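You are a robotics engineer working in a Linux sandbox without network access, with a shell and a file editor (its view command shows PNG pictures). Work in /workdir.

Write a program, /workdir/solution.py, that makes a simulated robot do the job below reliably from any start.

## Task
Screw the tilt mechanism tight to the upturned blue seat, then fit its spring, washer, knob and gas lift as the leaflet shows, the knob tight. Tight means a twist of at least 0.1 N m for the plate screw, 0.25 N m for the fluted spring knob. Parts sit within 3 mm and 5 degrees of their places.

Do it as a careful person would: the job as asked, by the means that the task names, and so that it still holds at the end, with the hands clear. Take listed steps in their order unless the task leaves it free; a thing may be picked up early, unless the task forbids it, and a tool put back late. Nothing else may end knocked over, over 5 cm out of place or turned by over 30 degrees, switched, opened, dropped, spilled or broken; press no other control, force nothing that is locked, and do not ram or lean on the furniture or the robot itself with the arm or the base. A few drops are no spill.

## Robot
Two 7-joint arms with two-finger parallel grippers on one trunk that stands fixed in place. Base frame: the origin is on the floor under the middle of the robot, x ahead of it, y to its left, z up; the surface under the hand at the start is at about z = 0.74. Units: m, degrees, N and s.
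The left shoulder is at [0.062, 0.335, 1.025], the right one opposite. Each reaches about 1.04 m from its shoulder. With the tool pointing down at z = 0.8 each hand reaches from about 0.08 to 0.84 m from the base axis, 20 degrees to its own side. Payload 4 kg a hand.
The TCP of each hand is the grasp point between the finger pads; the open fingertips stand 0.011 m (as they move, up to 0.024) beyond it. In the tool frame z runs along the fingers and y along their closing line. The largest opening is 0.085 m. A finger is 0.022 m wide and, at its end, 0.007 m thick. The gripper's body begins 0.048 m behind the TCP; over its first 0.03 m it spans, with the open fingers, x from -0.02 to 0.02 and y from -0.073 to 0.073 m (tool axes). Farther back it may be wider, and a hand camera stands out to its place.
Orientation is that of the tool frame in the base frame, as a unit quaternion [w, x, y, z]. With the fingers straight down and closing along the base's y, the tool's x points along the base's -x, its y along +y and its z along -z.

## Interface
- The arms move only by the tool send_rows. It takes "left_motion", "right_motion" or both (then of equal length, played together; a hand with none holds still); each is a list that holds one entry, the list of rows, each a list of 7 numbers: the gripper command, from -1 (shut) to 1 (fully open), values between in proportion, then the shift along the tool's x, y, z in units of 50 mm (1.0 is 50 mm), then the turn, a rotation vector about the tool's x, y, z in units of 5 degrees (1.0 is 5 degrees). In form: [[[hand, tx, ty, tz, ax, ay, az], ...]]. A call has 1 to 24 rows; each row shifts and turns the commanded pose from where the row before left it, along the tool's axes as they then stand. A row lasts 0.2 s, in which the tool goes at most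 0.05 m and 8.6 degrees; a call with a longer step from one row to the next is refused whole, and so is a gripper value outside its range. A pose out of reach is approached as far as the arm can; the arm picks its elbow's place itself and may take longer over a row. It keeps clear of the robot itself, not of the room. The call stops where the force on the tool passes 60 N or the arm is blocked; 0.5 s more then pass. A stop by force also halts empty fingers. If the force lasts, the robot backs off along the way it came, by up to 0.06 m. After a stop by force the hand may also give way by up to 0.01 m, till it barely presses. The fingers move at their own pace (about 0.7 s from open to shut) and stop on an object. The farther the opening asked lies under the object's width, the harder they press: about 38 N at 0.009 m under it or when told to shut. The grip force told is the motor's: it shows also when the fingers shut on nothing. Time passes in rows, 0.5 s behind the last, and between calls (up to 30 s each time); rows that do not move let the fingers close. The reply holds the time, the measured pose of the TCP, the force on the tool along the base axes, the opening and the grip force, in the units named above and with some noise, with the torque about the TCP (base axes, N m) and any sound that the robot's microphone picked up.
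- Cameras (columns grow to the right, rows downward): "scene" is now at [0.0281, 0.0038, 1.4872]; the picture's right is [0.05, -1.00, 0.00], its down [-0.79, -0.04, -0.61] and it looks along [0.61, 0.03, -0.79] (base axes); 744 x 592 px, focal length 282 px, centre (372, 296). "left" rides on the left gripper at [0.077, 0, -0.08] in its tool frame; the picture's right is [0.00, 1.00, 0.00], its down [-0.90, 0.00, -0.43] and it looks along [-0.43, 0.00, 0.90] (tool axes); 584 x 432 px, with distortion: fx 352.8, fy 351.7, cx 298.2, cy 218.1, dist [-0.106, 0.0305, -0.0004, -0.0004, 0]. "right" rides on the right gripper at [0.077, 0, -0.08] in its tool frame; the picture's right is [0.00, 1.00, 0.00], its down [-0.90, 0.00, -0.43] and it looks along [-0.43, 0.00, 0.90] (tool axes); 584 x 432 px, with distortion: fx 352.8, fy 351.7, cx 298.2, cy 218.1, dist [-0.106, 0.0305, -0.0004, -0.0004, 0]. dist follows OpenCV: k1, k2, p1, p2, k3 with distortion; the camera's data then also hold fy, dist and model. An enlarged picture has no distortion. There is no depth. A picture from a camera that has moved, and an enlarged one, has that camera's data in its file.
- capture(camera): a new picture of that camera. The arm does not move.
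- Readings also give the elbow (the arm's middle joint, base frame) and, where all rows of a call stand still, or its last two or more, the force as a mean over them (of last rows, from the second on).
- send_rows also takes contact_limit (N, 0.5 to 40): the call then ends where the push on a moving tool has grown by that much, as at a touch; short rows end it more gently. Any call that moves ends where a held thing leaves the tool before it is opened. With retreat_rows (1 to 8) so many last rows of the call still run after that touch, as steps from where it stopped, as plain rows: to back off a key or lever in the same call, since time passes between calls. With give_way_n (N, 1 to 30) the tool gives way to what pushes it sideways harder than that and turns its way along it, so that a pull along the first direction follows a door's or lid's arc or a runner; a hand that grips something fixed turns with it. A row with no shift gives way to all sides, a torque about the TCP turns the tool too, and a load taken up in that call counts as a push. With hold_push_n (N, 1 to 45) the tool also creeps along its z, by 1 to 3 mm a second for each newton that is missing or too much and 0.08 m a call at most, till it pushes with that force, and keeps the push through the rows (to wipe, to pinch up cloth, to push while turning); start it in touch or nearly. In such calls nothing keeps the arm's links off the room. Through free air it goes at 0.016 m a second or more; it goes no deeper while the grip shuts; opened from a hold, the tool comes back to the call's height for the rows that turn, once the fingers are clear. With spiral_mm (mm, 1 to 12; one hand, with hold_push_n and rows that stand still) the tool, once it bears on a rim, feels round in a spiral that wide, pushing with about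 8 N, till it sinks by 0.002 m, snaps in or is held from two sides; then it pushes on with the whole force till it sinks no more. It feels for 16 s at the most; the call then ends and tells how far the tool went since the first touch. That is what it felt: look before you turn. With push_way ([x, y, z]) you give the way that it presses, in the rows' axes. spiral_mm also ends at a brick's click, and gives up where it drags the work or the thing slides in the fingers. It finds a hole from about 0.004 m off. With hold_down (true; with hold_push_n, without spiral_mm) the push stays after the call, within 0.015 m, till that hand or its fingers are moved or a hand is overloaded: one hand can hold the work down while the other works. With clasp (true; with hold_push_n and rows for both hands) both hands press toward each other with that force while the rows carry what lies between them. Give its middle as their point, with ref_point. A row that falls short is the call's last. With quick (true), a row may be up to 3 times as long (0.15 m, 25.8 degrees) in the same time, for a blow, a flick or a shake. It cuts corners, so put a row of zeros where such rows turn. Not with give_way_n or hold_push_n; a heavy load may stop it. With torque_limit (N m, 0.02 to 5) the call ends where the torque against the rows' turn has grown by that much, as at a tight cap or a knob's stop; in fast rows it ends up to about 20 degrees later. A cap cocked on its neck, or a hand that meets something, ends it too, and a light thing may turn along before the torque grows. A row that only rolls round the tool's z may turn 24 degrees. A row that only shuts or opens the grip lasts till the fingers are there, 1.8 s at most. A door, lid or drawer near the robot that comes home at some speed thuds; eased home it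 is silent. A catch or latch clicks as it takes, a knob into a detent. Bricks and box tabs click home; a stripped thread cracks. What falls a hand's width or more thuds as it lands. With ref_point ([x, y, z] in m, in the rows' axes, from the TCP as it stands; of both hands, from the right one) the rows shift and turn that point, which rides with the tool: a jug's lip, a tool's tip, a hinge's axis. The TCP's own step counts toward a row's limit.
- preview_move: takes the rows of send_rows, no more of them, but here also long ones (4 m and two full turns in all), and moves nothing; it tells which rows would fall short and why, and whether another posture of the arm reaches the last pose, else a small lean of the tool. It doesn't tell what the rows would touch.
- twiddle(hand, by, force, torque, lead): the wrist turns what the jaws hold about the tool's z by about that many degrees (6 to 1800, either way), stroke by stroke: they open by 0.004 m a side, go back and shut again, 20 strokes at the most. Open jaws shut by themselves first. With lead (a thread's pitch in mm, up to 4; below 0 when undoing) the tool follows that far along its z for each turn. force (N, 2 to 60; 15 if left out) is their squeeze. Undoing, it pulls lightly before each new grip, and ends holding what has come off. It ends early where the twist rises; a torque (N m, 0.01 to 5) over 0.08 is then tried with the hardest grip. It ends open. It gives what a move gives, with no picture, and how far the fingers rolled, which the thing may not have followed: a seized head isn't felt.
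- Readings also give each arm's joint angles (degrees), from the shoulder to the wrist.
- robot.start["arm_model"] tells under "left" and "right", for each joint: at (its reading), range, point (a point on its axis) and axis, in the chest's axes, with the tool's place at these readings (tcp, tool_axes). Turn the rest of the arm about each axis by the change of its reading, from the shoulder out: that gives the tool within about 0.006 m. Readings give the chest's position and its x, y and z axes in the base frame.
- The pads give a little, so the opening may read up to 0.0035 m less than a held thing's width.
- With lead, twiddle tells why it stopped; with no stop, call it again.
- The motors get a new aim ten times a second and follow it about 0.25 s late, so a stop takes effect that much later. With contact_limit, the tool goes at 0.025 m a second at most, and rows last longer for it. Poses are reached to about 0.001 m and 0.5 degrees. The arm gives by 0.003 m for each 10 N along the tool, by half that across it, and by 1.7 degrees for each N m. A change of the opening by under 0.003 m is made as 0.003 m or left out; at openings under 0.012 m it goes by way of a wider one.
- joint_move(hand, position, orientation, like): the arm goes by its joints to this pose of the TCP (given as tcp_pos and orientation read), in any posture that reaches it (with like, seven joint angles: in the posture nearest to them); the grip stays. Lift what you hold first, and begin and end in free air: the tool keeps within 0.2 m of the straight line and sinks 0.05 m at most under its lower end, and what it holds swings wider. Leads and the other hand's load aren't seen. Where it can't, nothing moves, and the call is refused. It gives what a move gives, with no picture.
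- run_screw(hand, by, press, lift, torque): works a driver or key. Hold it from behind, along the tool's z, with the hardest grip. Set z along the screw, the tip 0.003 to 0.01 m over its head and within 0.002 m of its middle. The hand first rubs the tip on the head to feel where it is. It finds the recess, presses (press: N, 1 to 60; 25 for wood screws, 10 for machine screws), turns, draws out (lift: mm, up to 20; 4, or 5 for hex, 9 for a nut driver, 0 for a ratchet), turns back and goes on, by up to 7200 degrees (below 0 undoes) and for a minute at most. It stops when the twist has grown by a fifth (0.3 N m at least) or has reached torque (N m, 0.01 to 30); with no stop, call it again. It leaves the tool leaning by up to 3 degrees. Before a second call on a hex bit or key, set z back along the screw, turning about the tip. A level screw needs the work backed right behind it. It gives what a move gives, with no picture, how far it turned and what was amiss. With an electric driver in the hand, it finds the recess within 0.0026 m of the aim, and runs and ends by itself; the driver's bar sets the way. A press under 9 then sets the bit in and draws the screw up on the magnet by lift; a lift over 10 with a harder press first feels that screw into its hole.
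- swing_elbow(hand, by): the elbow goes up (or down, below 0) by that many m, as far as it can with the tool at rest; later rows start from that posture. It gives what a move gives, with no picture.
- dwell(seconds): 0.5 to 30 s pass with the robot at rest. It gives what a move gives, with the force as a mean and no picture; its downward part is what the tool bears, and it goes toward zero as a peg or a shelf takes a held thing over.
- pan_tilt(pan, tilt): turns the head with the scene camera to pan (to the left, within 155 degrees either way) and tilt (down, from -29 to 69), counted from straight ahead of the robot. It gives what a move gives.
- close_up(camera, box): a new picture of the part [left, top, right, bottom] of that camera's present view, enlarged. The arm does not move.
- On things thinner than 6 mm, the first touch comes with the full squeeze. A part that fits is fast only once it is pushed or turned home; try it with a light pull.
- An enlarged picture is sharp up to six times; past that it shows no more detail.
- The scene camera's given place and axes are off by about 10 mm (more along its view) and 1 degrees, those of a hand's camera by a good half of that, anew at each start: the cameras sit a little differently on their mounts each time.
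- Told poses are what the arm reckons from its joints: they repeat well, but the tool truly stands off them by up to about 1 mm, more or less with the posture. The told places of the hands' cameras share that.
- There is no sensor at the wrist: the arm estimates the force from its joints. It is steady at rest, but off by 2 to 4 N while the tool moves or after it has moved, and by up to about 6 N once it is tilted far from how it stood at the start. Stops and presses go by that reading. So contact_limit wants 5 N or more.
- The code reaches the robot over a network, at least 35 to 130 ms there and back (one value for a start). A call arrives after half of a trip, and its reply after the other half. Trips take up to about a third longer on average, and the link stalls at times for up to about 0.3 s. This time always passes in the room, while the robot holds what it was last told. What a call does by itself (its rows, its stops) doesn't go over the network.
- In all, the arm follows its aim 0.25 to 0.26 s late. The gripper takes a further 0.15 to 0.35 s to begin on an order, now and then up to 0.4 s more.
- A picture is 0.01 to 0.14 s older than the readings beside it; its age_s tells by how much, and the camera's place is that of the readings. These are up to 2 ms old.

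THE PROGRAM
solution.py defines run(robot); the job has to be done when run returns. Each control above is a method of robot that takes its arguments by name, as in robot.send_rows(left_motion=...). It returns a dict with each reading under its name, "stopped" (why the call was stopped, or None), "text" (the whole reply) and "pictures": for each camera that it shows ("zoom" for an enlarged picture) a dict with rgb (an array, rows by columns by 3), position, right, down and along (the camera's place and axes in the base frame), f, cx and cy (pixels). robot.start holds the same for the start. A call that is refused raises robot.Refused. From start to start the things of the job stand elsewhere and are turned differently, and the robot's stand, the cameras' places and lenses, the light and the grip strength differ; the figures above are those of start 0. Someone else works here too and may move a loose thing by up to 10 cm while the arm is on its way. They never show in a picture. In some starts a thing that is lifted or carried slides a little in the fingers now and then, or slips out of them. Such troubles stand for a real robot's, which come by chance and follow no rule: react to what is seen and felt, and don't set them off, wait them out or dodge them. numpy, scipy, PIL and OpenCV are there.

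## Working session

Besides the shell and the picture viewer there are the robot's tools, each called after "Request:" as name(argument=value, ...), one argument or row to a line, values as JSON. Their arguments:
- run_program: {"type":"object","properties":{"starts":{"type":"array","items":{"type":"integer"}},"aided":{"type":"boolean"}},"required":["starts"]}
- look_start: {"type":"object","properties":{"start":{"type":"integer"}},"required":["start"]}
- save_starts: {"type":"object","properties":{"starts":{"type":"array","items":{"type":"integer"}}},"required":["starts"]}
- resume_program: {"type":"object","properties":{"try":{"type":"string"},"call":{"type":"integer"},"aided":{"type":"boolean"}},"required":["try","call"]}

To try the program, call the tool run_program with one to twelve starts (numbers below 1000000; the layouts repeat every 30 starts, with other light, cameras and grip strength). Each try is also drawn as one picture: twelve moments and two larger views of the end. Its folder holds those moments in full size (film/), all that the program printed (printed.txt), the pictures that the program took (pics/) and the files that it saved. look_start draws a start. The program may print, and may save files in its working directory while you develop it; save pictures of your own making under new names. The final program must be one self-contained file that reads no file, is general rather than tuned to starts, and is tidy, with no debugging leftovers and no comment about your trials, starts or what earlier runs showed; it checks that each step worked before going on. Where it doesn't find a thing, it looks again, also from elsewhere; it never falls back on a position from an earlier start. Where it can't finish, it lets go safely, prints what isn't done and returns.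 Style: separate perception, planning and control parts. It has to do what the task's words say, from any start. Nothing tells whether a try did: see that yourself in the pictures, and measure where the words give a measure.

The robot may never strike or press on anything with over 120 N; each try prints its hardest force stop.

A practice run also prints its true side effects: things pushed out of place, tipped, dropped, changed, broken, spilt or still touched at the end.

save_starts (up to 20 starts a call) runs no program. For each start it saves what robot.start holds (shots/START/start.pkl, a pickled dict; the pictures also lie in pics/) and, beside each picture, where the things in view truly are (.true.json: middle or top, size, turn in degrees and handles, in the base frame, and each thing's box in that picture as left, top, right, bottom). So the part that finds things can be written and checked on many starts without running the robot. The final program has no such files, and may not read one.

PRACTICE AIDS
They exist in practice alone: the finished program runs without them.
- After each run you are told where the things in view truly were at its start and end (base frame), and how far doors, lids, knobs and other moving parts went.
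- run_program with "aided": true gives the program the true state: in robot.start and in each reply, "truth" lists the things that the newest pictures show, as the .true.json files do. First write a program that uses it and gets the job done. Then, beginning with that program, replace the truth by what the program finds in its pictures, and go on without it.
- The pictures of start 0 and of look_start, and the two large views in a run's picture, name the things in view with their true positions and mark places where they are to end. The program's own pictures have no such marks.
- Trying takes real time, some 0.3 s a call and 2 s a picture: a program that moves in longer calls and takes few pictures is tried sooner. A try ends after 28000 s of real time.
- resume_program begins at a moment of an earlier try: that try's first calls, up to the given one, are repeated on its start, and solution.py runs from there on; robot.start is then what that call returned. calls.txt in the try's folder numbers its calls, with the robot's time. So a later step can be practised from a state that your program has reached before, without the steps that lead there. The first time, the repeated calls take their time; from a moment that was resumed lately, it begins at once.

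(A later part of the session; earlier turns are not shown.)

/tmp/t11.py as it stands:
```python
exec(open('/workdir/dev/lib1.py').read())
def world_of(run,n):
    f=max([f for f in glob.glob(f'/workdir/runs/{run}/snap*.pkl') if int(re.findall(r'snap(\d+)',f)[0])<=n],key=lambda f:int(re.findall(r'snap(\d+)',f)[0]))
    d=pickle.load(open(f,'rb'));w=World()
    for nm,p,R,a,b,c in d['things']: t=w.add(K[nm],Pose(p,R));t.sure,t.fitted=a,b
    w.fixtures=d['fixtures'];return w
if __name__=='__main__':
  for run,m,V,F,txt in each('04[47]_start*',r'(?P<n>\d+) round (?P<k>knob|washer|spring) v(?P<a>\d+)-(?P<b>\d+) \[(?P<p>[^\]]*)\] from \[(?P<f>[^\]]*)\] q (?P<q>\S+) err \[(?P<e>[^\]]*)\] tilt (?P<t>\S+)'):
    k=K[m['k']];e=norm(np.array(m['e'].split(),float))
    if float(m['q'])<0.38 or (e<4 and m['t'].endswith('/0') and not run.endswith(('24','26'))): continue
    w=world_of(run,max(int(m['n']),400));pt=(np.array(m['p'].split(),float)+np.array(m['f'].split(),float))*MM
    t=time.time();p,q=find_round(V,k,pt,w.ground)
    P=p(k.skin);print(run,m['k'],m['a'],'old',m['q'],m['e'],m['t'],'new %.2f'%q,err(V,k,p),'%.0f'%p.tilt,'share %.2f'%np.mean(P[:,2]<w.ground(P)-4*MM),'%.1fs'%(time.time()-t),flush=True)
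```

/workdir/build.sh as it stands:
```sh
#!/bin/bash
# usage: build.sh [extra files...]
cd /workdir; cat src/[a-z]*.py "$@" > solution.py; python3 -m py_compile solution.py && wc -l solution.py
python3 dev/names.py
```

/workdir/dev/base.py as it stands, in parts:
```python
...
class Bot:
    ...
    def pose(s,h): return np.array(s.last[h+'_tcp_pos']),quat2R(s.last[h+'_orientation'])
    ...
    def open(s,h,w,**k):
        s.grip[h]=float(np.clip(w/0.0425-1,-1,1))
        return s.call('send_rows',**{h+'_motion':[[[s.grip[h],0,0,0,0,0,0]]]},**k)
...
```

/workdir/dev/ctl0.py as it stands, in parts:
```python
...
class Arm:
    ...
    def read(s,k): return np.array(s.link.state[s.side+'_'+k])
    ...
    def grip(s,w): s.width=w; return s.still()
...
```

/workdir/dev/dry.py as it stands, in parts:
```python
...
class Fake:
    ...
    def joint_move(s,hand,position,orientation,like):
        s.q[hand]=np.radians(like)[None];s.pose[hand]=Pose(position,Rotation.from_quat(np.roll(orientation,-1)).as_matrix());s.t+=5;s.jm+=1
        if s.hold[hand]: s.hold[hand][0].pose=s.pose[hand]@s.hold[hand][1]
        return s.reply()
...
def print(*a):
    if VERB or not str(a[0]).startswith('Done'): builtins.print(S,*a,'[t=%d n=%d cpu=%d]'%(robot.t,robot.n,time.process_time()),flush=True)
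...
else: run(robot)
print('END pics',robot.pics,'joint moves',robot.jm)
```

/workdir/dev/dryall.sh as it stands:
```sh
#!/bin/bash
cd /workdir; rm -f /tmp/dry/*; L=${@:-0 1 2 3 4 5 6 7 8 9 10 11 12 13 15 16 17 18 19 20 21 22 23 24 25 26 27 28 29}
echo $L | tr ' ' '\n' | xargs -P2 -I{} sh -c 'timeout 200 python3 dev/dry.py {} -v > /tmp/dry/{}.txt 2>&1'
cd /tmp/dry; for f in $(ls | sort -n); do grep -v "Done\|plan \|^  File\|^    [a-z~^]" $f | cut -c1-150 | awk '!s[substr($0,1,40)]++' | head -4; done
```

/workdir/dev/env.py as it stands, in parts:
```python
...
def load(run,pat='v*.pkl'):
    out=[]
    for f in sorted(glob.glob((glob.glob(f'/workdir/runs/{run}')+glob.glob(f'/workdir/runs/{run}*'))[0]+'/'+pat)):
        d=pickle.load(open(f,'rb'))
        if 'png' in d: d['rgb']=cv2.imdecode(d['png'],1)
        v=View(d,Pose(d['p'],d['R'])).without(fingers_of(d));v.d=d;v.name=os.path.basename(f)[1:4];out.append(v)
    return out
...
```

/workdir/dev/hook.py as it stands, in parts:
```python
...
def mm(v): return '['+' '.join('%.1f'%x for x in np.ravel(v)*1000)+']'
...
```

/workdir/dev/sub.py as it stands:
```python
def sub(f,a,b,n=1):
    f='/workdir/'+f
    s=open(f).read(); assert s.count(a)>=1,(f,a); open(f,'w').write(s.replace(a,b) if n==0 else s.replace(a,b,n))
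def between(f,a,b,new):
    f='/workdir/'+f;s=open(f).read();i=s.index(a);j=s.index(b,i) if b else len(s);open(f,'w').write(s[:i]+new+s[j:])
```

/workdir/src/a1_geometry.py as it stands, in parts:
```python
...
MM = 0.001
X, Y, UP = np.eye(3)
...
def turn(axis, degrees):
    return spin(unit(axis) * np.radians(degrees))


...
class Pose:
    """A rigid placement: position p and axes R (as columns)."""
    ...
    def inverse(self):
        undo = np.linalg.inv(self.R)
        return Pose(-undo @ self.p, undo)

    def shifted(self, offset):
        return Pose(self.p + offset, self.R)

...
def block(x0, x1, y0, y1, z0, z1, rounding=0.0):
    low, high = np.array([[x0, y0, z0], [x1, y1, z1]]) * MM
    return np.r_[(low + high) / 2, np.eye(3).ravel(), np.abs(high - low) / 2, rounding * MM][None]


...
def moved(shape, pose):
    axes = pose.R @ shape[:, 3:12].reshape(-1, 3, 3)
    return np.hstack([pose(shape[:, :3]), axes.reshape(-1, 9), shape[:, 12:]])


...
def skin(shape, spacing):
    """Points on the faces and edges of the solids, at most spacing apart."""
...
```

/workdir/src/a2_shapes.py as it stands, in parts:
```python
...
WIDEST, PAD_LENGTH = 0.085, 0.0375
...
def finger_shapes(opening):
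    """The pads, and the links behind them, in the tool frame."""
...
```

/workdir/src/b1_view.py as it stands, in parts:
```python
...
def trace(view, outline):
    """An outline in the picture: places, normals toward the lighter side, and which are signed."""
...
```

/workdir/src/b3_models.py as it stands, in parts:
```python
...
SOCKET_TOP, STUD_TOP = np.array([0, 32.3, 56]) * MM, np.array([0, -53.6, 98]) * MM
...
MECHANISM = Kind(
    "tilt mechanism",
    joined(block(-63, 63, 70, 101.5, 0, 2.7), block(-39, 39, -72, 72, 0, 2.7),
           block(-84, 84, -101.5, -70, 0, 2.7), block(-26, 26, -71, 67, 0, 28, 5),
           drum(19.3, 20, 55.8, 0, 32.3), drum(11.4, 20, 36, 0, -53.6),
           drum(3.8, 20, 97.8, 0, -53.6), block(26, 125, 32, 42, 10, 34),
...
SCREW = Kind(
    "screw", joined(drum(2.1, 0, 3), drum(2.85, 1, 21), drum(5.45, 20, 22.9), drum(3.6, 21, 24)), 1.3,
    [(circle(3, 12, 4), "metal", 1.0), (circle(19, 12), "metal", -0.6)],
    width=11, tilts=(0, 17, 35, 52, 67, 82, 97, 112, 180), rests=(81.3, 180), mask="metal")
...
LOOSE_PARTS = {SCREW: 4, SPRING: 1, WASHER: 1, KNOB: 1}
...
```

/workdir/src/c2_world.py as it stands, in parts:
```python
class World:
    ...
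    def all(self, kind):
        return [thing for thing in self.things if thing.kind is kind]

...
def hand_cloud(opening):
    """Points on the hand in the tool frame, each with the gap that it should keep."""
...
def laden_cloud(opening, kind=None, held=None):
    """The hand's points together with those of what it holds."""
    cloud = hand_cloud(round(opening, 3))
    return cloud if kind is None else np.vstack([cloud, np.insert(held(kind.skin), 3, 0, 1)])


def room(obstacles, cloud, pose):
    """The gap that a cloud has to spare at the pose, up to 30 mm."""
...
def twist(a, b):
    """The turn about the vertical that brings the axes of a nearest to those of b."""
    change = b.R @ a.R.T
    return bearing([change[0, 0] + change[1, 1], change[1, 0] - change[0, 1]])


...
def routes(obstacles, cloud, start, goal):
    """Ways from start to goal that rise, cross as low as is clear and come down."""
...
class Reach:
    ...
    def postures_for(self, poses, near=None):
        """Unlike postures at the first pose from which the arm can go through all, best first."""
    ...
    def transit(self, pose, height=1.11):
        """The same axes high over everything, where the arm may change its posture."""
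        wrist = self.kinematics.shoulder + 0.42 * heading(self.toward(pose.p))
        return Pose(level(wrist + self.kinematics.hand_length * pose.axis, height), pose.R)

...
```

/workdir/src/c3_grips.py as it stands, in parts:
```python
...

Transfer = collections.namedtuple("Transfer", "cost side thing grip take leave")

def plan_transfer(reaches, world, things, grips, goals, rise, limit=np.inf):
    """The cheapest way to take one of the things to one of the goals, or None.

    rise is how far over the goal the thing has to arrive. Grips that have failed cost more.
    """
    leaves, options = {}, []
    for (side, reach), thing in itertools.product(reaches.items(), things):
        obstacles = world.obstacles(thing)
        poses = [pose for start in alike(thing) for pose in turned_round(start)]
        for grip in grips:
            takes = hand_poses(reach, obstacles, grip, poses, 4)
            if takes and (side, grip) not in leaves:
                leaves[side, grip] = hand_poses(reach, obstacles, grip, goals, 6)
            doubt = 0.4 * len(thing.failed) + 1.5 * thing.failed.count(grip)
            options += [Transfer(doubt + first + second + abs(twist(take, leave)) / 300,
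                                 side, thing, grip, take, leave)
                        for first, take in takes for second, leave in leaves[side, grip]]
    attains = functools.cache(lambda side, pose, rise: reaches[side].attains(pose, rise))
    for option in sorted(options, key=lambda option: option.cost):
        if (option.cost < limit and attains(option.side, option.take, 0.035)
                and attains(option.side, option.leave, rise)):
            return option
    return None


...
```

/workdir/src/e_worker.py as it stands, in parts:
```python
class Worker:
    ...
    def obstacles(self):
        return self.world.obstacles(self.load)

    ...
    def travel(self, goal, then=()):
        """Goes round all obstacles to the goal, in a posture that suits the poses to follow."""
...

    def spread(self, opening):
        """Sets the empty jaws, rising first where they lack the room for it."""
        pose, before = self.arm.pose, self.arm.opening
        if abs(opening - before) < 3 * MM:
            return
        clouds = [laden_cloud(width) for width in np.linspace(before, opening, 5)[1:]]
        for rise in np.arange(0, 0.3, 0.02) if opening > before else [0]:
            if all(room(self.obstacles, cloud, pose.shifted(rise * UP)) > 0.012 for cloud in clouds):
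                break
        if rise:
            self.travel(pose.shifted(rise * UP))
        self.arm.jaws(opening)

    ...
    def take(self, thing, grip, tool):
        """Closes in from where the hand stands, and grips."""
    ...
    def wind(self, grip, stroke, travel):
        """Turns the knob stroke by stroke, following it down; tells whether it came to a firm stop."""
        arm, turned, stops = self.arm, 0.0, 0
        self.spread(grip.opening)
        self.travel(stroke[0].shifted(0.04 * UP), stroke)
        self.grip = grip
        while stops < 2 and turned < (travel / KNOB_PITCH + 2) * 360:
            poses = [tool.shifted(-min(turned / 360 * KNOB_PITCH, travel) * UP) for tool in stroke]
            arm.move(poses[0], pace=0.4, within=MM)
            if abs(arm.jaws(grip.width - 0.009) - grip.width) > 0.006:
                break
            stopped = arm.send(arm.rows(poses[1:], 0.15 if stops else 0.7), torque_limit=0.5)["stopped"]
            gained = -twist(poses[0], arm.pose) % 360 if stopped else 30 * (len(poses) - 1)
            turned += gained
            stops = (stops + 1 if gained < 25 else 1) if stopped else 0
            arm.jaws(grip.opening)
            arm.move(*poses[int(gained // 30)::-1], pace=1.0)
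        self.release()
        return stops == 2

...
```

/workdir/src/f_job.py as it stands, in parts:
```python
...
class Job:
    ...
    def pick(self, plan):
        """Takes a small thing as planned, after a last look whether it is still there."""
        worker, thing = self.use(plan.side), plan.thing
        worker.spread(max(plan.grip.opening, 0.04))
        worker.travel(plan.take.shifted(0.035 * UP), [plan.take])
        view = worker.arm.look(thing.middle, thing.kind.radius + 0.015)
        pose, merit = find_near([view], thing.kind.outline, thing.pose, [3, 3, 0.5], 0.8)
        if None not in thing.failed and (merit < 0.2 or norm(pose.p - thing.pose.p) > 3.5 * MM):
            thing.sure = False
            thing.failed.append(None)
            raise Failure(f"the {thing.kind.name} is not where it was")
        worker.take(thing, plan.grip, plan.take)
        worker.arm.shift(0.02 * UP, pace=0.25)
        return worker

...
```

```bash
cd /workdir; for x in 50:907 40:613 49:1225; do s=${x%:*}; c=${x#*:}; echo "== $x"; awk -v c=$c '$1>=c-14 && $1<=c' runs/047_start$s/out.txt | cut -c1-150| tail -4;  awk -v c=$c '$1>=c-6 && $1<=c' runs/047_start$s/trace.txt | cut -c1-150; done; grep "fell short" runs/04[47]*/out.txt | cut -c1-110
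```

```text
== 50:907
895  near pick v103-103 [0.2 -0.4 0.7] q 0.64
900  took screw op [10.4] off [0.2 -0.4 0.2] F [ 2.3  4.9 -0.7]
907 ## Mishap: the right arm fell short by 52 mm. t=1163
901 1149.9 send_rows r 3  [556.3 -511.4 784.7] F [1.4, 3.8, -1.2] T [-0.39, -0.2, -0.51] op [10.4] 
904 1151.7 send_rows r 4  [556.2 -512.2 865.0] F [1.3, 4.0, -1.8] T [-0.39, -0.25, -0.6] op [10.4] 
905 1157.3 send_rows r 24  [557.3 -233.6 863.3] F [2.1, -1.6, 1.1] T [0.25, 0.13, -0.08] op [10.4] 
906 1162.8 send_rows r 24  [557.0 36.0 862.1] F [0.7, 0.3, -0.3] T [-0.16, 0.13, 0.01] op [10.4] 
907 1163.6 send_rows r 7  [557.0 36.1 862.1] F [0.6, 0.4, -0.5] T [-0.17, 0.13, 0.0] op [10.4] 
== 40:613
599   joint_move left [  28   14    6   83  -23   68 -122]
605  near find_hole v92-93 [-0.2 -0.5 0.0] q 0.62
606  held screw v94-94 foot [-0.1 0.3 -0.2] turn 0.3 q 0.57 err [-0.8 -0.1 -0.2] tilt 0/1
613 ## Mishap: the left arm fell short by 7 mm. t=735
609 731.4 send_rows l 3  [700.2 10.8 887.9] F [1.3, -0.1, 0.3] T [0.31, 0.1, -0.24] op [10.3] 
610 732.3 send_rows l 2  [714.6 32.1 886.6] F [0.9, 0.5, 1.5] T [0.14, 0.17, -0.16] op [10.3] 
611 733.5 send_rows l 3  [714.3 30.8 846.5] F [0.8, -0.5, 2.0] T [0.37, -0.02, 0.15] op [10.3] 
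612 734.6 send_rows l 2  [715.9 30.6 843.7] F [1.3, -0.9, 7.6] T [0.35, 0.54, 0.21] op [10.3] 
613 735.6 send_rows l 2  [717.0 30.9 843.7] F [6.0, -1.8, 13.7] T [0.4, 1.03, 0.0] op [10.3] 
== 49:1225
1211   joint_move left [  34   15    2   83  -24   69 -116]
1215  near carry_mechanism v128-128 [1.0 0.2 -0.0] q 0.66
1222  took tilt mechanism op [58.1] off [0.3 -0.3 -0.1] F [-4.7  3.3  0.5]
1225 ## Mishap: the left arm fell short by 2 mm. t=1559
1219 1553.5 send_rows l 2  [680.3 -83.6 834.4] F [-1.9, 0.6, -0.7] T [-0.38, -0.24, 0.11] op [76.4] 
1220 1554.5 send_rows l 2  [680.3 -82.3 832.7] F [-2.5, -0.8, -1.2] T [-0.2, -0.28, 0.09] op [76.4] 
1221 1555.6 send_rows l 3 {'contact_limit': 9} [680.5 -84.4 821.0] F [-2.2, 1.0, -0.3] T [-0.22, -0.29, 0.07] op [76.4] 
1222 1557.0 send_rows l 1  [680.9 -83.6 821.2] F [-4.7, 3.3, 0.5] T [-0.12, -0.74, 0.54] op [58.1] 
1223 1557.9 send_rows l 2 {'contact_limit': 20} [682.8 -83.1 821.0] F [-4.2, -2.7, -0.7] T [-0.02, -0.28, 0.16] op [58.1] 
1224 1558.8 send_rows l 2 {'contact_limit': 20} [685.0 -79.9 821.2] F [-5.3, -3.7, -1.2] T [0.06, -0.85, 0.19] op [58.1] 
1225 1559.8 send_rows l 2 {'contact_limit': 20} [685.4 -79.0 821.2] F [-2.3, -0.9, 0.8] T [0.03, 0.18, -0.21] op [58.1] 
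runs/044_start26/out.txt:1306 ## Mishap: the left arm fell short by 4 mm. t=1815
runs/044_start26/out.txt:1325 ## Mishap: the left arm fell short by 8 mm. t=1842
runs/044_start26/out.txt:1374 ## Mishap: the left arm fell short by 3 mm. t=1897
runs/047_start27/out.txt:100 ## Mishap: the left arm fell short by 2 mm. t=125
runs/047_start40/out.txt:613 ## Mishap: the left arm fell short by 7 mm. t=735
runs/047_start43/out.txt:775 ## Mishap: the left arm fell short by 4 mm. t=964
runs/047_start49/out.txt:1225 ## Mishap: the left arm fell short by 2 mm. t=1559
runs/047_start50/out.txt:907 ## Mishap: the right arm fell short by 52 mm. t=1163
```

```bash
cd /workdir; cat src/a2_shapes.py; grep -n "HAND_BODY" -A12 src/a1_geometry.py src/b1_view.py src/b2_calibrate.py src/c1_kin.py | head -60; cat > /tmp/t13.py <<'E'
__name__='x';exec(open('/tmp/t11.py').read())
for run,v,n,p in (('047_start40',94,613,[717.0,30.9,843.7]),('047_start43',125,775,[717.4,30.6,841.8]),('047_start43',134,828,None)):
    V=load(run,'v%03d.pkl'%v)[0];T=V.d['tool'];w=world_of(run,n);m=w.all(MECHANISM)[0].pose
    if p is None:
        os.system("awk '$1>=827 && $1<=833' /workdir/runs/047_start43/trace.txt | cut -c1-150");p=[717.5,31,830]
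    T=Pose(np.array(p)*MM,T.R);print(run,'axis',T.axis,'x',T.R[:,0],'stud in tool',mm(T.inverse()(m(STUD_TOP))),'socket',mm(T.inverse()(m(SOCKET_TOP))),'room',room(w.obstacles(*w.all(SCREW)),laden_cloud(0.0104),T),room(w.obstacles(*w.all(SCREW)),laden_cloud(0.021),T))
E
python3 /tmp/t13.py; grep -B12 "fell short" runs/044_start26/out.txt | grep "plan\|held\|##" | cut -c1-140
```

```text
# ======================================================================================
# The hand and the things, as shapes
# ======================================================================================

TABLE = 0.74
WIDEST, PAD_LENGTH = 0.085, 0.0375
MOUNT = Pose([0.077, 0, -0.079], spin(rotvec([[0, -0.903, -0.43], [1, 0, 0], [0, -0.43, 0.903]])))


def pad_rear(opening):
    """Where the pads begin along the tool's z; they swing forward as the jaws shut."""
    return np.interp(opening, [0.0, 0.012, 0.027, 0.042, 0.057, 0.072, 0.085],
                     [-0.0130, -0.0131, -0.0138, -0.0152, -0.0176, -0.0215, -0.0265])


def finger_shapes(opening):
    """The pads, and the links behind them, in the tool frame."""
    gap, rear = opening / 2 / MM, pad_rear(opening) / MM
    wide = 45 + 28 * opening / WIDEST
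    pads = [block(-11, 11, s * gap, s * (gap + 6.6), rear, rear + 37.5) for s in (1, -1)]
    links = [solid for s in (1, -1) for solid in (
        block(-8, 8, s * (gap + 5), s * (gap + 11), rear, rear + 20),
        block(-14, 14, s * (gap + 1), s * (gap + 22), rear - 22, rear),
        block(-20, 20, s * gap * 0.6, s * wide, -85, -40))]
    return joined(*pads), joined(*links, block(-20, 20, -30, 30, -95, -48))


HAND_BODY = joined(drum(38, -175, -90), drum(48, -370, -175), block(-55, -30, -20, 20, -122, -80),
                   block(37, 98, -15, 15, -118, -80), block(37, 85, -46, 46, -175, -140))
830 1026.7 send_rows l 2  [718.6 32.8 846.5] F [-0.9, -1.1, -0.5] T [0.04, 0.01, 0.0] op [10.4] 
831 1027.7 send_rows l 2  [718.6 33.6 836.7] F [0.1, -0.8, 1.3] T [0.25, 0.12, 0.17] op [10.4] 
832 1030.9 send_rows l 13 {'contact_limit': 5.0} [718.4 33.9 826.9] F [-1.6, -1.5, 2.0] T [0.18, -0.23, 0.14] op [10.4] 
833 1032.4 send_rows l 1  [718.4 33.8 826.9] F [-1.6, -1.3, 1.9] T [0.18, -0.22, 0.13] op [21.6] 
047_start40 axis [ 0.107  -0.4103 -0.9057] x [-0.2363  0.8743 -0.424 ] stud in tool [11.7 -62.7 -59.7] socket [104.6 -40.3 -56.9] room 0.008515891015529633 0.004899811327457428
047_start43 axis [ 0.1021 -0.4126 -0.9052] x [-0.2365  0.8738 -0.425 ] stud in tool [11.3 -63.7 -61.3] socket [104.2 -41.3 -58.7] room 0.009455020867288113 0.0058456876799464225
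047_start43 axis [-0.0019 -0.4995 -0.8663] x [-0.0017  0.8663 -0.4995] stud in tool [-15.4 -70.7 -63.6] socket [80.0 -70.7 -70.1] room 0.005624399054795504 0.006004180293530226
1167 ## Done: fitting the knob. t=1527
1278 ## Done: tightening the knob. t=1778
1306 ## Mishap: the left arm fell short by 4 mm. t=1815
1325 ## Mishap: the left arm fell short by 8 mm. t=1842
1369  held gas lift v177-177 foot [-1.0 2.1 3.2] turn 1.2 q 0.18 err [12.4 -57.7 95.8] tilt 1/31
1374 ## Mishap: the left arm fell short by 3 mm. t=1897
```

```bash
cd /workdir; mkdir -p /tmp/dry; grep -n "^def block" -B2 -A32 src/a1_geometry.py; python3 - <<'E'
exec(open('/workdir/dev/sub.py').read())
sub('dev/dry.py',"if s.hold[hand]: s.hold[hand][0].pose=s.pose[hand]@s.hold[hand][1]","if s.hold[hand]: s.hold[hand][0].pose=s.pose[hand]@s.hold[hand][1];s.ljm=getattr(s,'ljm',0)+(s.hold[hand][0].kind in LOOSE_PARTS)")
sub('dev/dry.py',"'joint moves',robot.jm)","'joint moves',robot.jm,'loaded',getattr(robot,'ljm',0))")
E
time dev/dryall.sh | tee /tmp/base.txt; cat /tmp/dry/*.txt | grep -c "plan "
```

```text
138-# radius of the upright edges. Solids are entered in mm.
139-
140:def block(x0, x1, y0, y1, z0, z1, rounding=0.0):
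141-    low, high = np.array([[x0, y0, z0], [x1, y1, z1]]) * MM
142-    return np.r_[(low + high) / 2, np.eye(3).ravel(), np.abs(high - low) / 2, rounding * MM][None]
143-
144-
145-def drum(radius, z0, z1, x=0.0, y=0.0):
146-    return block(x - radius, x + radius, y - radius, y + radius, z0, z1, radius)
147-
148-
149-def joined(*shapes):
150-    return np.vstack([np.zeros((0, 16)), *shapes])
151-
152-
153-def moved(shape, pose):
154-    axes = pose.R @ shape[:, 3:12].reshape(-1, 3, 3)
155-    return np.hstack([pose(shape[:, :3]), axes.reshape(-1, 9), shape[:, 12:]])
156-
157-
158-def grown(shape, margin):
159-    return shape + np.r_[np.zeros(12), np.full(4, margin)]
160-
161-
162-def distance(shape, points):
163-    """From each point to the nearest solid; below zero inside one."""
164-    flat = np.asarray(points, np.float32).reshape(-1, 3)
165-    nearest = np.full(len(flat), np.inf, np.float32)
166-    shape = shape.astype(np.float32)
167-    axes, rounding = shape[:, 3:12].reshape(-1, 3, 3).transpose(2, 0, 1), shape[:, 15:]
168-    for first in range(0, len(flat) if len(shape) else 0, 2000):
169-        chunk = flat[first:first + 2000].T
170-        x, y, z = (np.abs(way @ chunk - (way * shape[:, :3]).sum(1)[:, None]) - half[:, None]
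171-                   for way, half in zip(axes, shape[:, 12:15].T))
172-        x, y = x + rounding, y + rounding
0 END pics 146 joint moves 12 loaded 3 [t=839 n=820 cpu=24]
1 END pics 138 joint moves 11 loaded 3 [t=753 n=753 cpu=20]
2 wind False 10 [array([ 0.648, -0.02 ,  0.879]), array([ 0.648, -0.02 ,  0.823]), array([ 0.648, -0.02 ,  0.865])] [ 0.648 -0.02   0.879]
2 END pics 132 joint moves 11 loaded 3 [t=808 n=750 cpu=16]
3 wind False 10 [array([ 0.648, -0.02 ,  0.823]), array([ 0.648, -0.02 ,  0.865]), array([ 0.648, -0.02 ,  0.878])] [ 0.648 -0.02   0.879]
3 END pics 136 joint moves 10 loaded 2 [t=823 n=755 cpu=17]
4 END pics 134 joint moves 13 loaded 3 [t=738 n=711 cpu=18]
5 END pics 134 joint moves 17 loaded 5 [t=819 n=770 cpu=24]
6 END pics 150 joint moves 16 loaded 4 [t=835 n=802 cpu=24]
7 wind False 10 [array([ 0.648, -0.091,  0.823]), array([ 0.648, -0.091,  0.865]), array([ 0.648, -0.091,  0.879])] [ 0.648 -0.091  0.879]
7 END pics 140 joint moves 7 loaded 1 [t=825 n=800 cpu=21]
8 wind False 10 [array([ 0.648, -0.02 ,  0.879]), array([ 0.648, -0.02 ,  0.823]), array([ 0.648, -0.02 ,  0.865])] [ 0.648 -0.02   0.879]
8 END pics 128 joint moves 9 loaded 1 [t=769 n=717 cpu=14]
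9 END pics 142 joint moves 10 loaded 4 [t=809 n=796 cpu=28]
10 END pics 146 joint moves 10 loaded 3 [t=753 n=746 cpu=22]
11 END pics 134 joint moves 15 loaded 3 [t=809 n=750 cpu=20]
12 END pics 134 joint moves 12 loaded 1 [t=733 n=705 cpu=18]
13 END pics 150 joint moves 19 loaded 6 [t=906 n=849 cpu=35]
15 END pics 142 joint moves 8 loaded 0 [t=790 n=784 cpu=29]
16 END pics 146 joint moves 9 loaded 2 [t=812 n=797 cpu=31]
17 wind False 10 [array([ 0.648, -0.091,  0.879]), array([ 0.648, -0.091,  0.823]), array([ 0.648, -0.091,  0.865])] [ 0.648 -0.091  0.879]
17 END pics 140 joint moves 11 loaded 3 [t=867 n=818 cpu=24]
18 END pics 138 joint moves 15 loaded 2 [t=787 n=755 cpu=25]
19 END pics 138 joint moves 15 loaded 1 [t=788 n=761 cpu=22]
20 END pics 142 joint moves 11 loaded 2 [t=823 n=809 cpu=27]
21 END pics 130 joint moves 10 loaded 2 [t=748 n=708 cpu=19]
22 wind False 10 [array([ 0.648, -0.02 ,  0.879]), array([ 0.648, -0.02 ,  0.823]), array([ 0.648, -0.02 ,  0.865])] [ 0.648 -0.02   0.879]
22 END pics 132 joint moves 11 loaded 2 [t=847 n=787 cpu=24]
23 END pics 154 joint moves 16 loaded 5 [t=842 n=826 cpu=29]
24 END pics 146 joint moves 22 loaded 6 [t=875 n=820 cpu=29]
25 END pics 138 joint moves 15 loaded 2 [t=843 n=795 cpu=30]
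26 END pics 138 joint moves 8 loaded 1 [t=743 n=749 cpu=20]
27 wind False 10 [array([ 0.648, -0.091,  0.879]), array([ 0.648, -0.091,  0.823]), array([ 0.648, -0.091,  0.865])] [ 0.648 -0.091  0.879]
27 END pics 132 joint moves 10 loaded 3 [t=800 n=745 cpu=18]
28 END pics 146 joint moves 13 loaded 2 [t=852 n=808 cpu=30]
29 END pics 146 joint moves 15 loaded 5 [t=821 n=799 cpu=28]
286
real	6m0.031s
user	11m38.500s
sys	0m5.084s
```

```bash
cd /workdir; cat > /tmp/e6.py <<'E'
exec(open('/workdir/dev/sub.py').read())
sub('src/a2_shapes.py','''    wide = 45 + 28 * opening / WIDEST
''','''    wide, crank = 45 + 28 * opening / WIDEST, 0.68 - 0.8 * opening / WIDEST
    knuckle = np.array([0, 30.6 + 31.7 * np.cos(crank), -90 + 31.7 * np.sin(crank)])
    lean = -np.degrees(np.arctan2(gap + 25 - knuckle[1], rear - 20 - knuckle[2]))
''')
sub('src/a2_shapes.py','''        block(-20, 20, s * gap * 0.6, s * wide, -85, -40))]
''','''        block(-20, 20, s * gap * 0.6, s * wide, -85, -40),
        moved(block(-13, 13, -8, 8, -6, 44), Pose(knuckle * [1, s, 1] * MM, turn(X, s * lean))))]
''')
sub('src/f_job.py','''        worker.travel(plan.take.shifted(0.035 * UP), [plan.take])
''','''        worker.travel(plan.take.shifted(0.035 * UP), [plan.take, *worker.onward(plan)])
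''')
sub('src/e_worker.py','''    def spread(self, opening):''','''    def onward(self, plan):
        """The poses on the way from taking a thing to leaving it, if one posture serves for all."""
        cloud = laden_cloud(plan.grip.width, plan.thing.kind, plan.grip.tool.inverse())
        start, goal = (tool.shifted(plan.rise * UP) for tool in (plan.take, plan.leave))
        for route in routes(self.world.obstacles(plan.thing), cloud, start, goal):
            if self.reach.postures_for([self.reach.transit(start), plan.take, *route, plan.leave]):
                return [*route, plan.leave]
        return []

    def spread(self, opening):''')
sub('src/c3_grips.py','"cost side thing grip take leave"','"cost side thing grip take leave rise"')
sub('src/c3_grips.py','side, thing, grip, take, leave)\n','side, thing, grip, take, leave, rise)\n')
sub('src/e_worker.py','(tool.shifted(plan.rise * UP) for tool in (plan.take, plan.leave))','plan.take.shifted(0.02 * UP), plan.leave.shifted(plan.rise * UP)')
E
python3 /tmp/e6.py; python3 /tmp/t13.py | grep room; python3 - <<'E'
exec(open('/workdir/dev/env.py').read())
for o in (0,0.0104,0.042,0.085):
    L=finger_shapes(o)[1];c=skin(L[3:4],0.004);print(o,c.min(0)*1000,c.max(0)*1000,len(hand_cloud(o)))
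E
time dev/dryall.sh 0 2 5 6 9 13 19 23 24 29 | grep -v "wind F"; cat /tmp/dry/*.txt | grep -c "plan "
```

```text
047_start40 axis [ 0.107  -0.4103 -0.9057] x [-0.2363  0.8743 -0.424 ] stud in tool [11.7 -62.7 -59.7] socket [104.6 -40.3 -56.9] room -0.000995632748119533 -0.0013140650913119317
047_start43 axis [ 0.1021 -0.4126 -0.9052] x [-0.2365  0.8738 -0.425 ] stud in tool [11.3 -63.7 -61.3] socket [104.2 -41.3 -58.7] room -0.0008146433606743813 -0.0003251714147627354
047_start43 axis [-0.0019 -0.4995 -0.8663] x [-0.0017  0.8663 -0.4995] stud in tool [-15.4 -70.7 -63.6] socket [80.0 -70.7 -70.1] room 0.0032036643028259277 0.0035732186883687973
0 [-13.      21.2319 -79.7739] [ 13.      65.2407 -30.9197] 2174
0.0104 [-13.      25.7058 -82.0332] [ 13.      67.0685 -31.6975] 2174
0.042 [-13.      39.7324 -89.2873] [ 13.      70.4935 -36.7909] 2174
0.085 [ -13.       53.4401 -100.6679] [ 13.      75.0367 -49.1697] 2174
0 END pics 146 joint moves 13 loaded 1 [t=845 n=821 cpu=30]
2 END pics 132 joint moves 10 loaded 1 [t=806 n=748 cpu=20]
5 END pics 134 joint moves 22 loaded 2 [t=836 n=778 cpu=30]
6 END pics 150 joint moves 21 loaded 1 [t=855 n=809 cpu=30]
13 END pics 150 joint moves 17 loaded 0 [t=868 n=837 cpu=39]
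19 END pics 138 joint moves 12 loaded 0 [t=770 n=754 cpu=24]
23 END pics 154 joint moves 18 loaded 1 [t=841 n=825 cpu=30]
24 END pics 146 joint moves 23 loaded 2 [t=872 n=822 cpu=32]
29 END pics 146 joint moves 14 loaded 1 [t=820 n=800 cpu=30]
106
real	2m44.617s
user	5m11.552s
sys	0m1.640s
```

```bash
cd /workdir; cat /tmp/dry/9.txt | cut -c1-200; timeout 400 python3 -u dev/dry.py 9 -v -x 2>&1 | cut -c1-300
```

```text
9 Done: finding the parts. [t=56 n=46 cpu=1]
9 Done: putting the mechanism on the seat. [t=100 n=91 cpu=2]
9 Done: finding the small parts. [t=147 n=163 cpu=3]
9   plan right screw 58 True 1.9 w 11 [t=147 n=163 cpu=4]
9   plan right screw 81 False 0.6 w 11 [t=187 n=201 cpu=12]
9   plan right screw 81 False 1.3 w 11 [t=210 n=231 cpu=18]
9   plan left screw 81 True 2.7 w 11 [t=243 n=264 cpu=19]
9   plan right screw 81 False 1.1 w 11 [t=277 n=300 cpu=24]
9   plan right screw 81 True 3.3 w 11 [t=312 n=334 cpu=25]
9   plan right screw 74 False 1.3 w 6 [t=355 n=376 cpu=29]
9   plan right screw 81 True 3.0 w 11 [t=383 n=408 cpu=29]
9 Done: screwing the mechanism tight. [t=543 n=576 cpu=32]
9   plan left spring 7 True 0.5 w 35 [t=543 n=576 cpu=33]
9 Done: fitting the spring. [t=593 n=619 cpu=33]
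9   plan right washer 0 True 0.9 w 40 [t=593 n=619 cpu=34]
9 Done: fitting the washer. [t=644 n=660 cpu=35]
9   plan left knob 9 True 1.0 w 54 [t=644 n=660 cpu=35]
9 Done: fitting the knob. [t=686 n=700 cpu=36]
9 wind False 10 [array([0.683, 0.086, 0.823]), array([0.683, 0.086, 0.865]), array([0.683, 0.086, 0.879])] [0.683 0.086 0.879]
9 wind False 12 [array([0.683, 0.086, 0.823]), array([0.683, 0.086, 0.865]), array([0.683, 0.086, 0.879])] [0.683 0.086 0.871]
9 wind False 14 [array([0.683, 0.086, 0.823]), array([0.683, 0.086, 0.865]), array([0.683, 0.086, 0.878])] [0.683 0.086 0.871]
9 wind False 16 [array([0.683, 0.086, 0.823]), array([0.683, 0.086, 0.865]), array([0.683, 0.086, 0.878])] [0.683 0.086 0.871]
9 Mishap: the knob does not come tight. [t=920 n=853 cpu=38]
9 wind False 18 [array([0.683, 0.086, 0.823]), array([0.683, 0.086, 0.865]), array([0.683, 0.086, 0.878])] [0.683 0.086 0.871]
9 wind False 20 [array([0.683, 0.086, 0.823]), array([0.683, 0.086, 0.865]), array([0.683, 0.086, 0.878])] [0.683 0.086 0.871]
9 wind False 22 [array([0.683, 0.086, 0.823]), array([0.683, 0.086, 0.865]), array([0.683, 0.086, 0.878])] [0.683 0.086 0.871]
9 wind False 24 [array([0.683, 0.086, 0.823]), array([0.683, 0.086, 0.865]), array([0.683, 0.086, 0.878])] [0.683 0.086 0.871]
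9 Mishap: the knob does not come tight. [t=1066 n=966 cpu=40]
9 wind False 26 [array([0.683, 0.086, 0.823]), array([0.683, 0.086, 0.865]), array([0.683, 0.086, 0.878])] [0.683 0.086 0.871]
9 wind False 28 [array([0.683, 0.086, 0.823]), array([0.683, 0.086, 0.865]), array([0.683, 0.086, 0.878])] [0.683 0.086 0.871]
9 wind False 30 [array([0.683, 0.086, 0.823]), array([0.683, 0.086, 0.865]), array([0.683, 0.086, 0.878])] [0.683 0.086 0.871]
9 wind False 32 [array([0.683, 0.086, 0.823]), array([0.683, 0.086, 0.865]), array([0.683, 0.086, 0.878])] [0.683 0.086 0.871]
9 Mishap: the knob does not come tight. [t=1213 n=1079 cpu=41]
9 Gave up: the knob does not come tight. Not done: tightening the knob; fitting the gas lift. [t=1213 n=1079 cpu=41]
9 END pics 159 joint moves 8 loaded 0 [t=1221 n=1084 cpu=41]
9 Done: finding the parts. [t=56 n=46 cpu=1]
9 Done: putting the mechanism on the seat. [t=100 n=91 cpu=2]
9 Done: finding the small parts. [t=147 n=163 cpu=2]
9   plan right screw 58 True 1.9 w 11 [t=147 n=163 cpu=3]
9   plan right screw 81 False 0.6 w 11 [t=187 n=201 cpu=12]
9   plan right screw 81 False 1.3 w 11 [t=210 n=231 cpu=17]
9   plan left screw 81 True 2.7 w 11 [t=243 n=264 cpu=18]
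9   plan right screw 81 False 1.1 w 11 [t=277 n=300 cpu=22]
9   plan right screw 81 True 3.3 w 11 [t=312 n=334 cpu=23]
9   plan right screw 74 False 1.3 w 6 [t=355 n=376 cpu=26]
9   plan right screw 81 True 3.0 w 11 [t=383 n=408 cpu=27]
9 Done: screwing the mechanism tight. [t=543 n=576 cpu=29]
9   plan left spring 7 True 0.5 w 35 [t=543 n=576 cpu=30]
9 Done: fitting the spring. [t=593 n=619 cpu=30]
9   plan right washer 0 True 0.9 w 40 [t=593 n=619 cpu=31]
9 Done: fitting the washer. [t=644 n=660 cpu=32]
9   plan left knob 9 True 1.0 w 54 [t=644 n=660 cpu=32]
9 Done: fitting the knob. [t=686 n=700 cpu=33]
9 wind False 10 [array([0.683, 0.086, 0.823]), array([0.683, 0.086, 0.865]), array([0.683, 0.086, 0.879])] [0.683 0.086 0.879]
9 wind False 12 [array([0.683, 0.086, 0.823]), array([0.683, 0.086, 0.865]), array([0.683, 0.086, 0.879])] [0.683 0.086 0.871]
9 wind False 14 [array([0.683, 0.086, 0.823]), array([0.683, 0.086, 0.865]), array([0.683, 0.086, 0.878])] [0.683 0.086 0.871]
9 wind False 16 [array([0.683, 0.086, 0.823]), array([0.683, 0.086, 0.865]), array([0.683, 0.086, 0.878])] [0.683 0.086 0.871]
9 Mishap: the knob does not come tight. [t=920 n=853 cpu=35]
9 wind False 18 [array([0.683, 0.086, 0.823]), array([0.683, 0.086, 0.865]), array([0.683, 0.086, 0.878])] [0.683 0.086 0.871]
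9 wind False 20 [array([0.683, 0.086, 0.823]), array([0.683, 0.086, 0.865]), array([0.683, 0.086, 0.878])] [0.683 0.086 0.871]
9 wind False 22 [array([0.683, 0.086, 0.823]), array([0.683, 0.086, 0.865]), array([0.683, 0.086, 0.878])] [0.683 0.086 0.871]
9 wind False 24 [array([0.683, 0.086, 0.823]), array([0.683, 0.086, 0.865]), array([0.683, 0.086, 0.878])] [0.683 0.086 0.871]
9 Mishap: the knob does not come tight. [t=1066 n=966 cpu=37]
9 wind False 26 [array([0.683, 0.086, 0.823]), array([0.683, 0.086, 0.865]), array([0.683, 0.086, 0.878])] [0.683 0.086 0.871]
9 wind False 28 [array([0.683, 0.086, 0.823]), array([0.683, 0.086, 0.865]), array([0.683, 0.086, 0.878])] [0.683 0.086 0.871]
9 wind False 30 [array([0.683, 0.086, 0.823]), array([0.683, 0.086, 0.865]), array([0.683, 0.086, 0.878])] [0.683 0.086 0.871]
9 wind False 32 [array([0.683, 0.086, 0.823]), array([0.683, 0.086, 0.865]), array([0.683, 0.086, 0.878])] [0.683 0.086 0.871]
9 Mishap: the knob does not come tight. [t=1213 n=1079 cpu=38]
9 Gave up: the knob does not come tight. Not done: tightening the knob; fitting the gas lift. [t=1213 n=1079 cpu=38]
9 END pics 159 joint moves 8 loaded 0 [t=1221 n=1084 cpu=39]
```

```bash
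cd /workdir; python3 - <<'E'
exec(open('/workdir/dev/sub.py').read())
sub('src/e_worker.py','gained = -twist(poses[0], arm.pose) % 360 if','gained = max(-twist(poses[0], arm.pose), 0) if')
E
time dev/dryall.sh | grep -v "END"; cat /tmp/dry/*.txt | grep -c "plan "; cat /tmp/dry/*.txt | grep END | awk '{a+=$7;b+=$9;n++}END{print n,a/n,b/n}'
```

```text
286
29 13.5862 0.62069
real	6m45.075s
user	13m10.861s
sys	0m4.586s
```

```bash
cd /workdir; ./build.sh dev/hook.py; mkdir -p old/v048; cp src/*.py old/v048/; df -h /workdir | tail -1
```

```text
2991 solution.py
/dev/vda        252G  9.8G   72G  13% /
```

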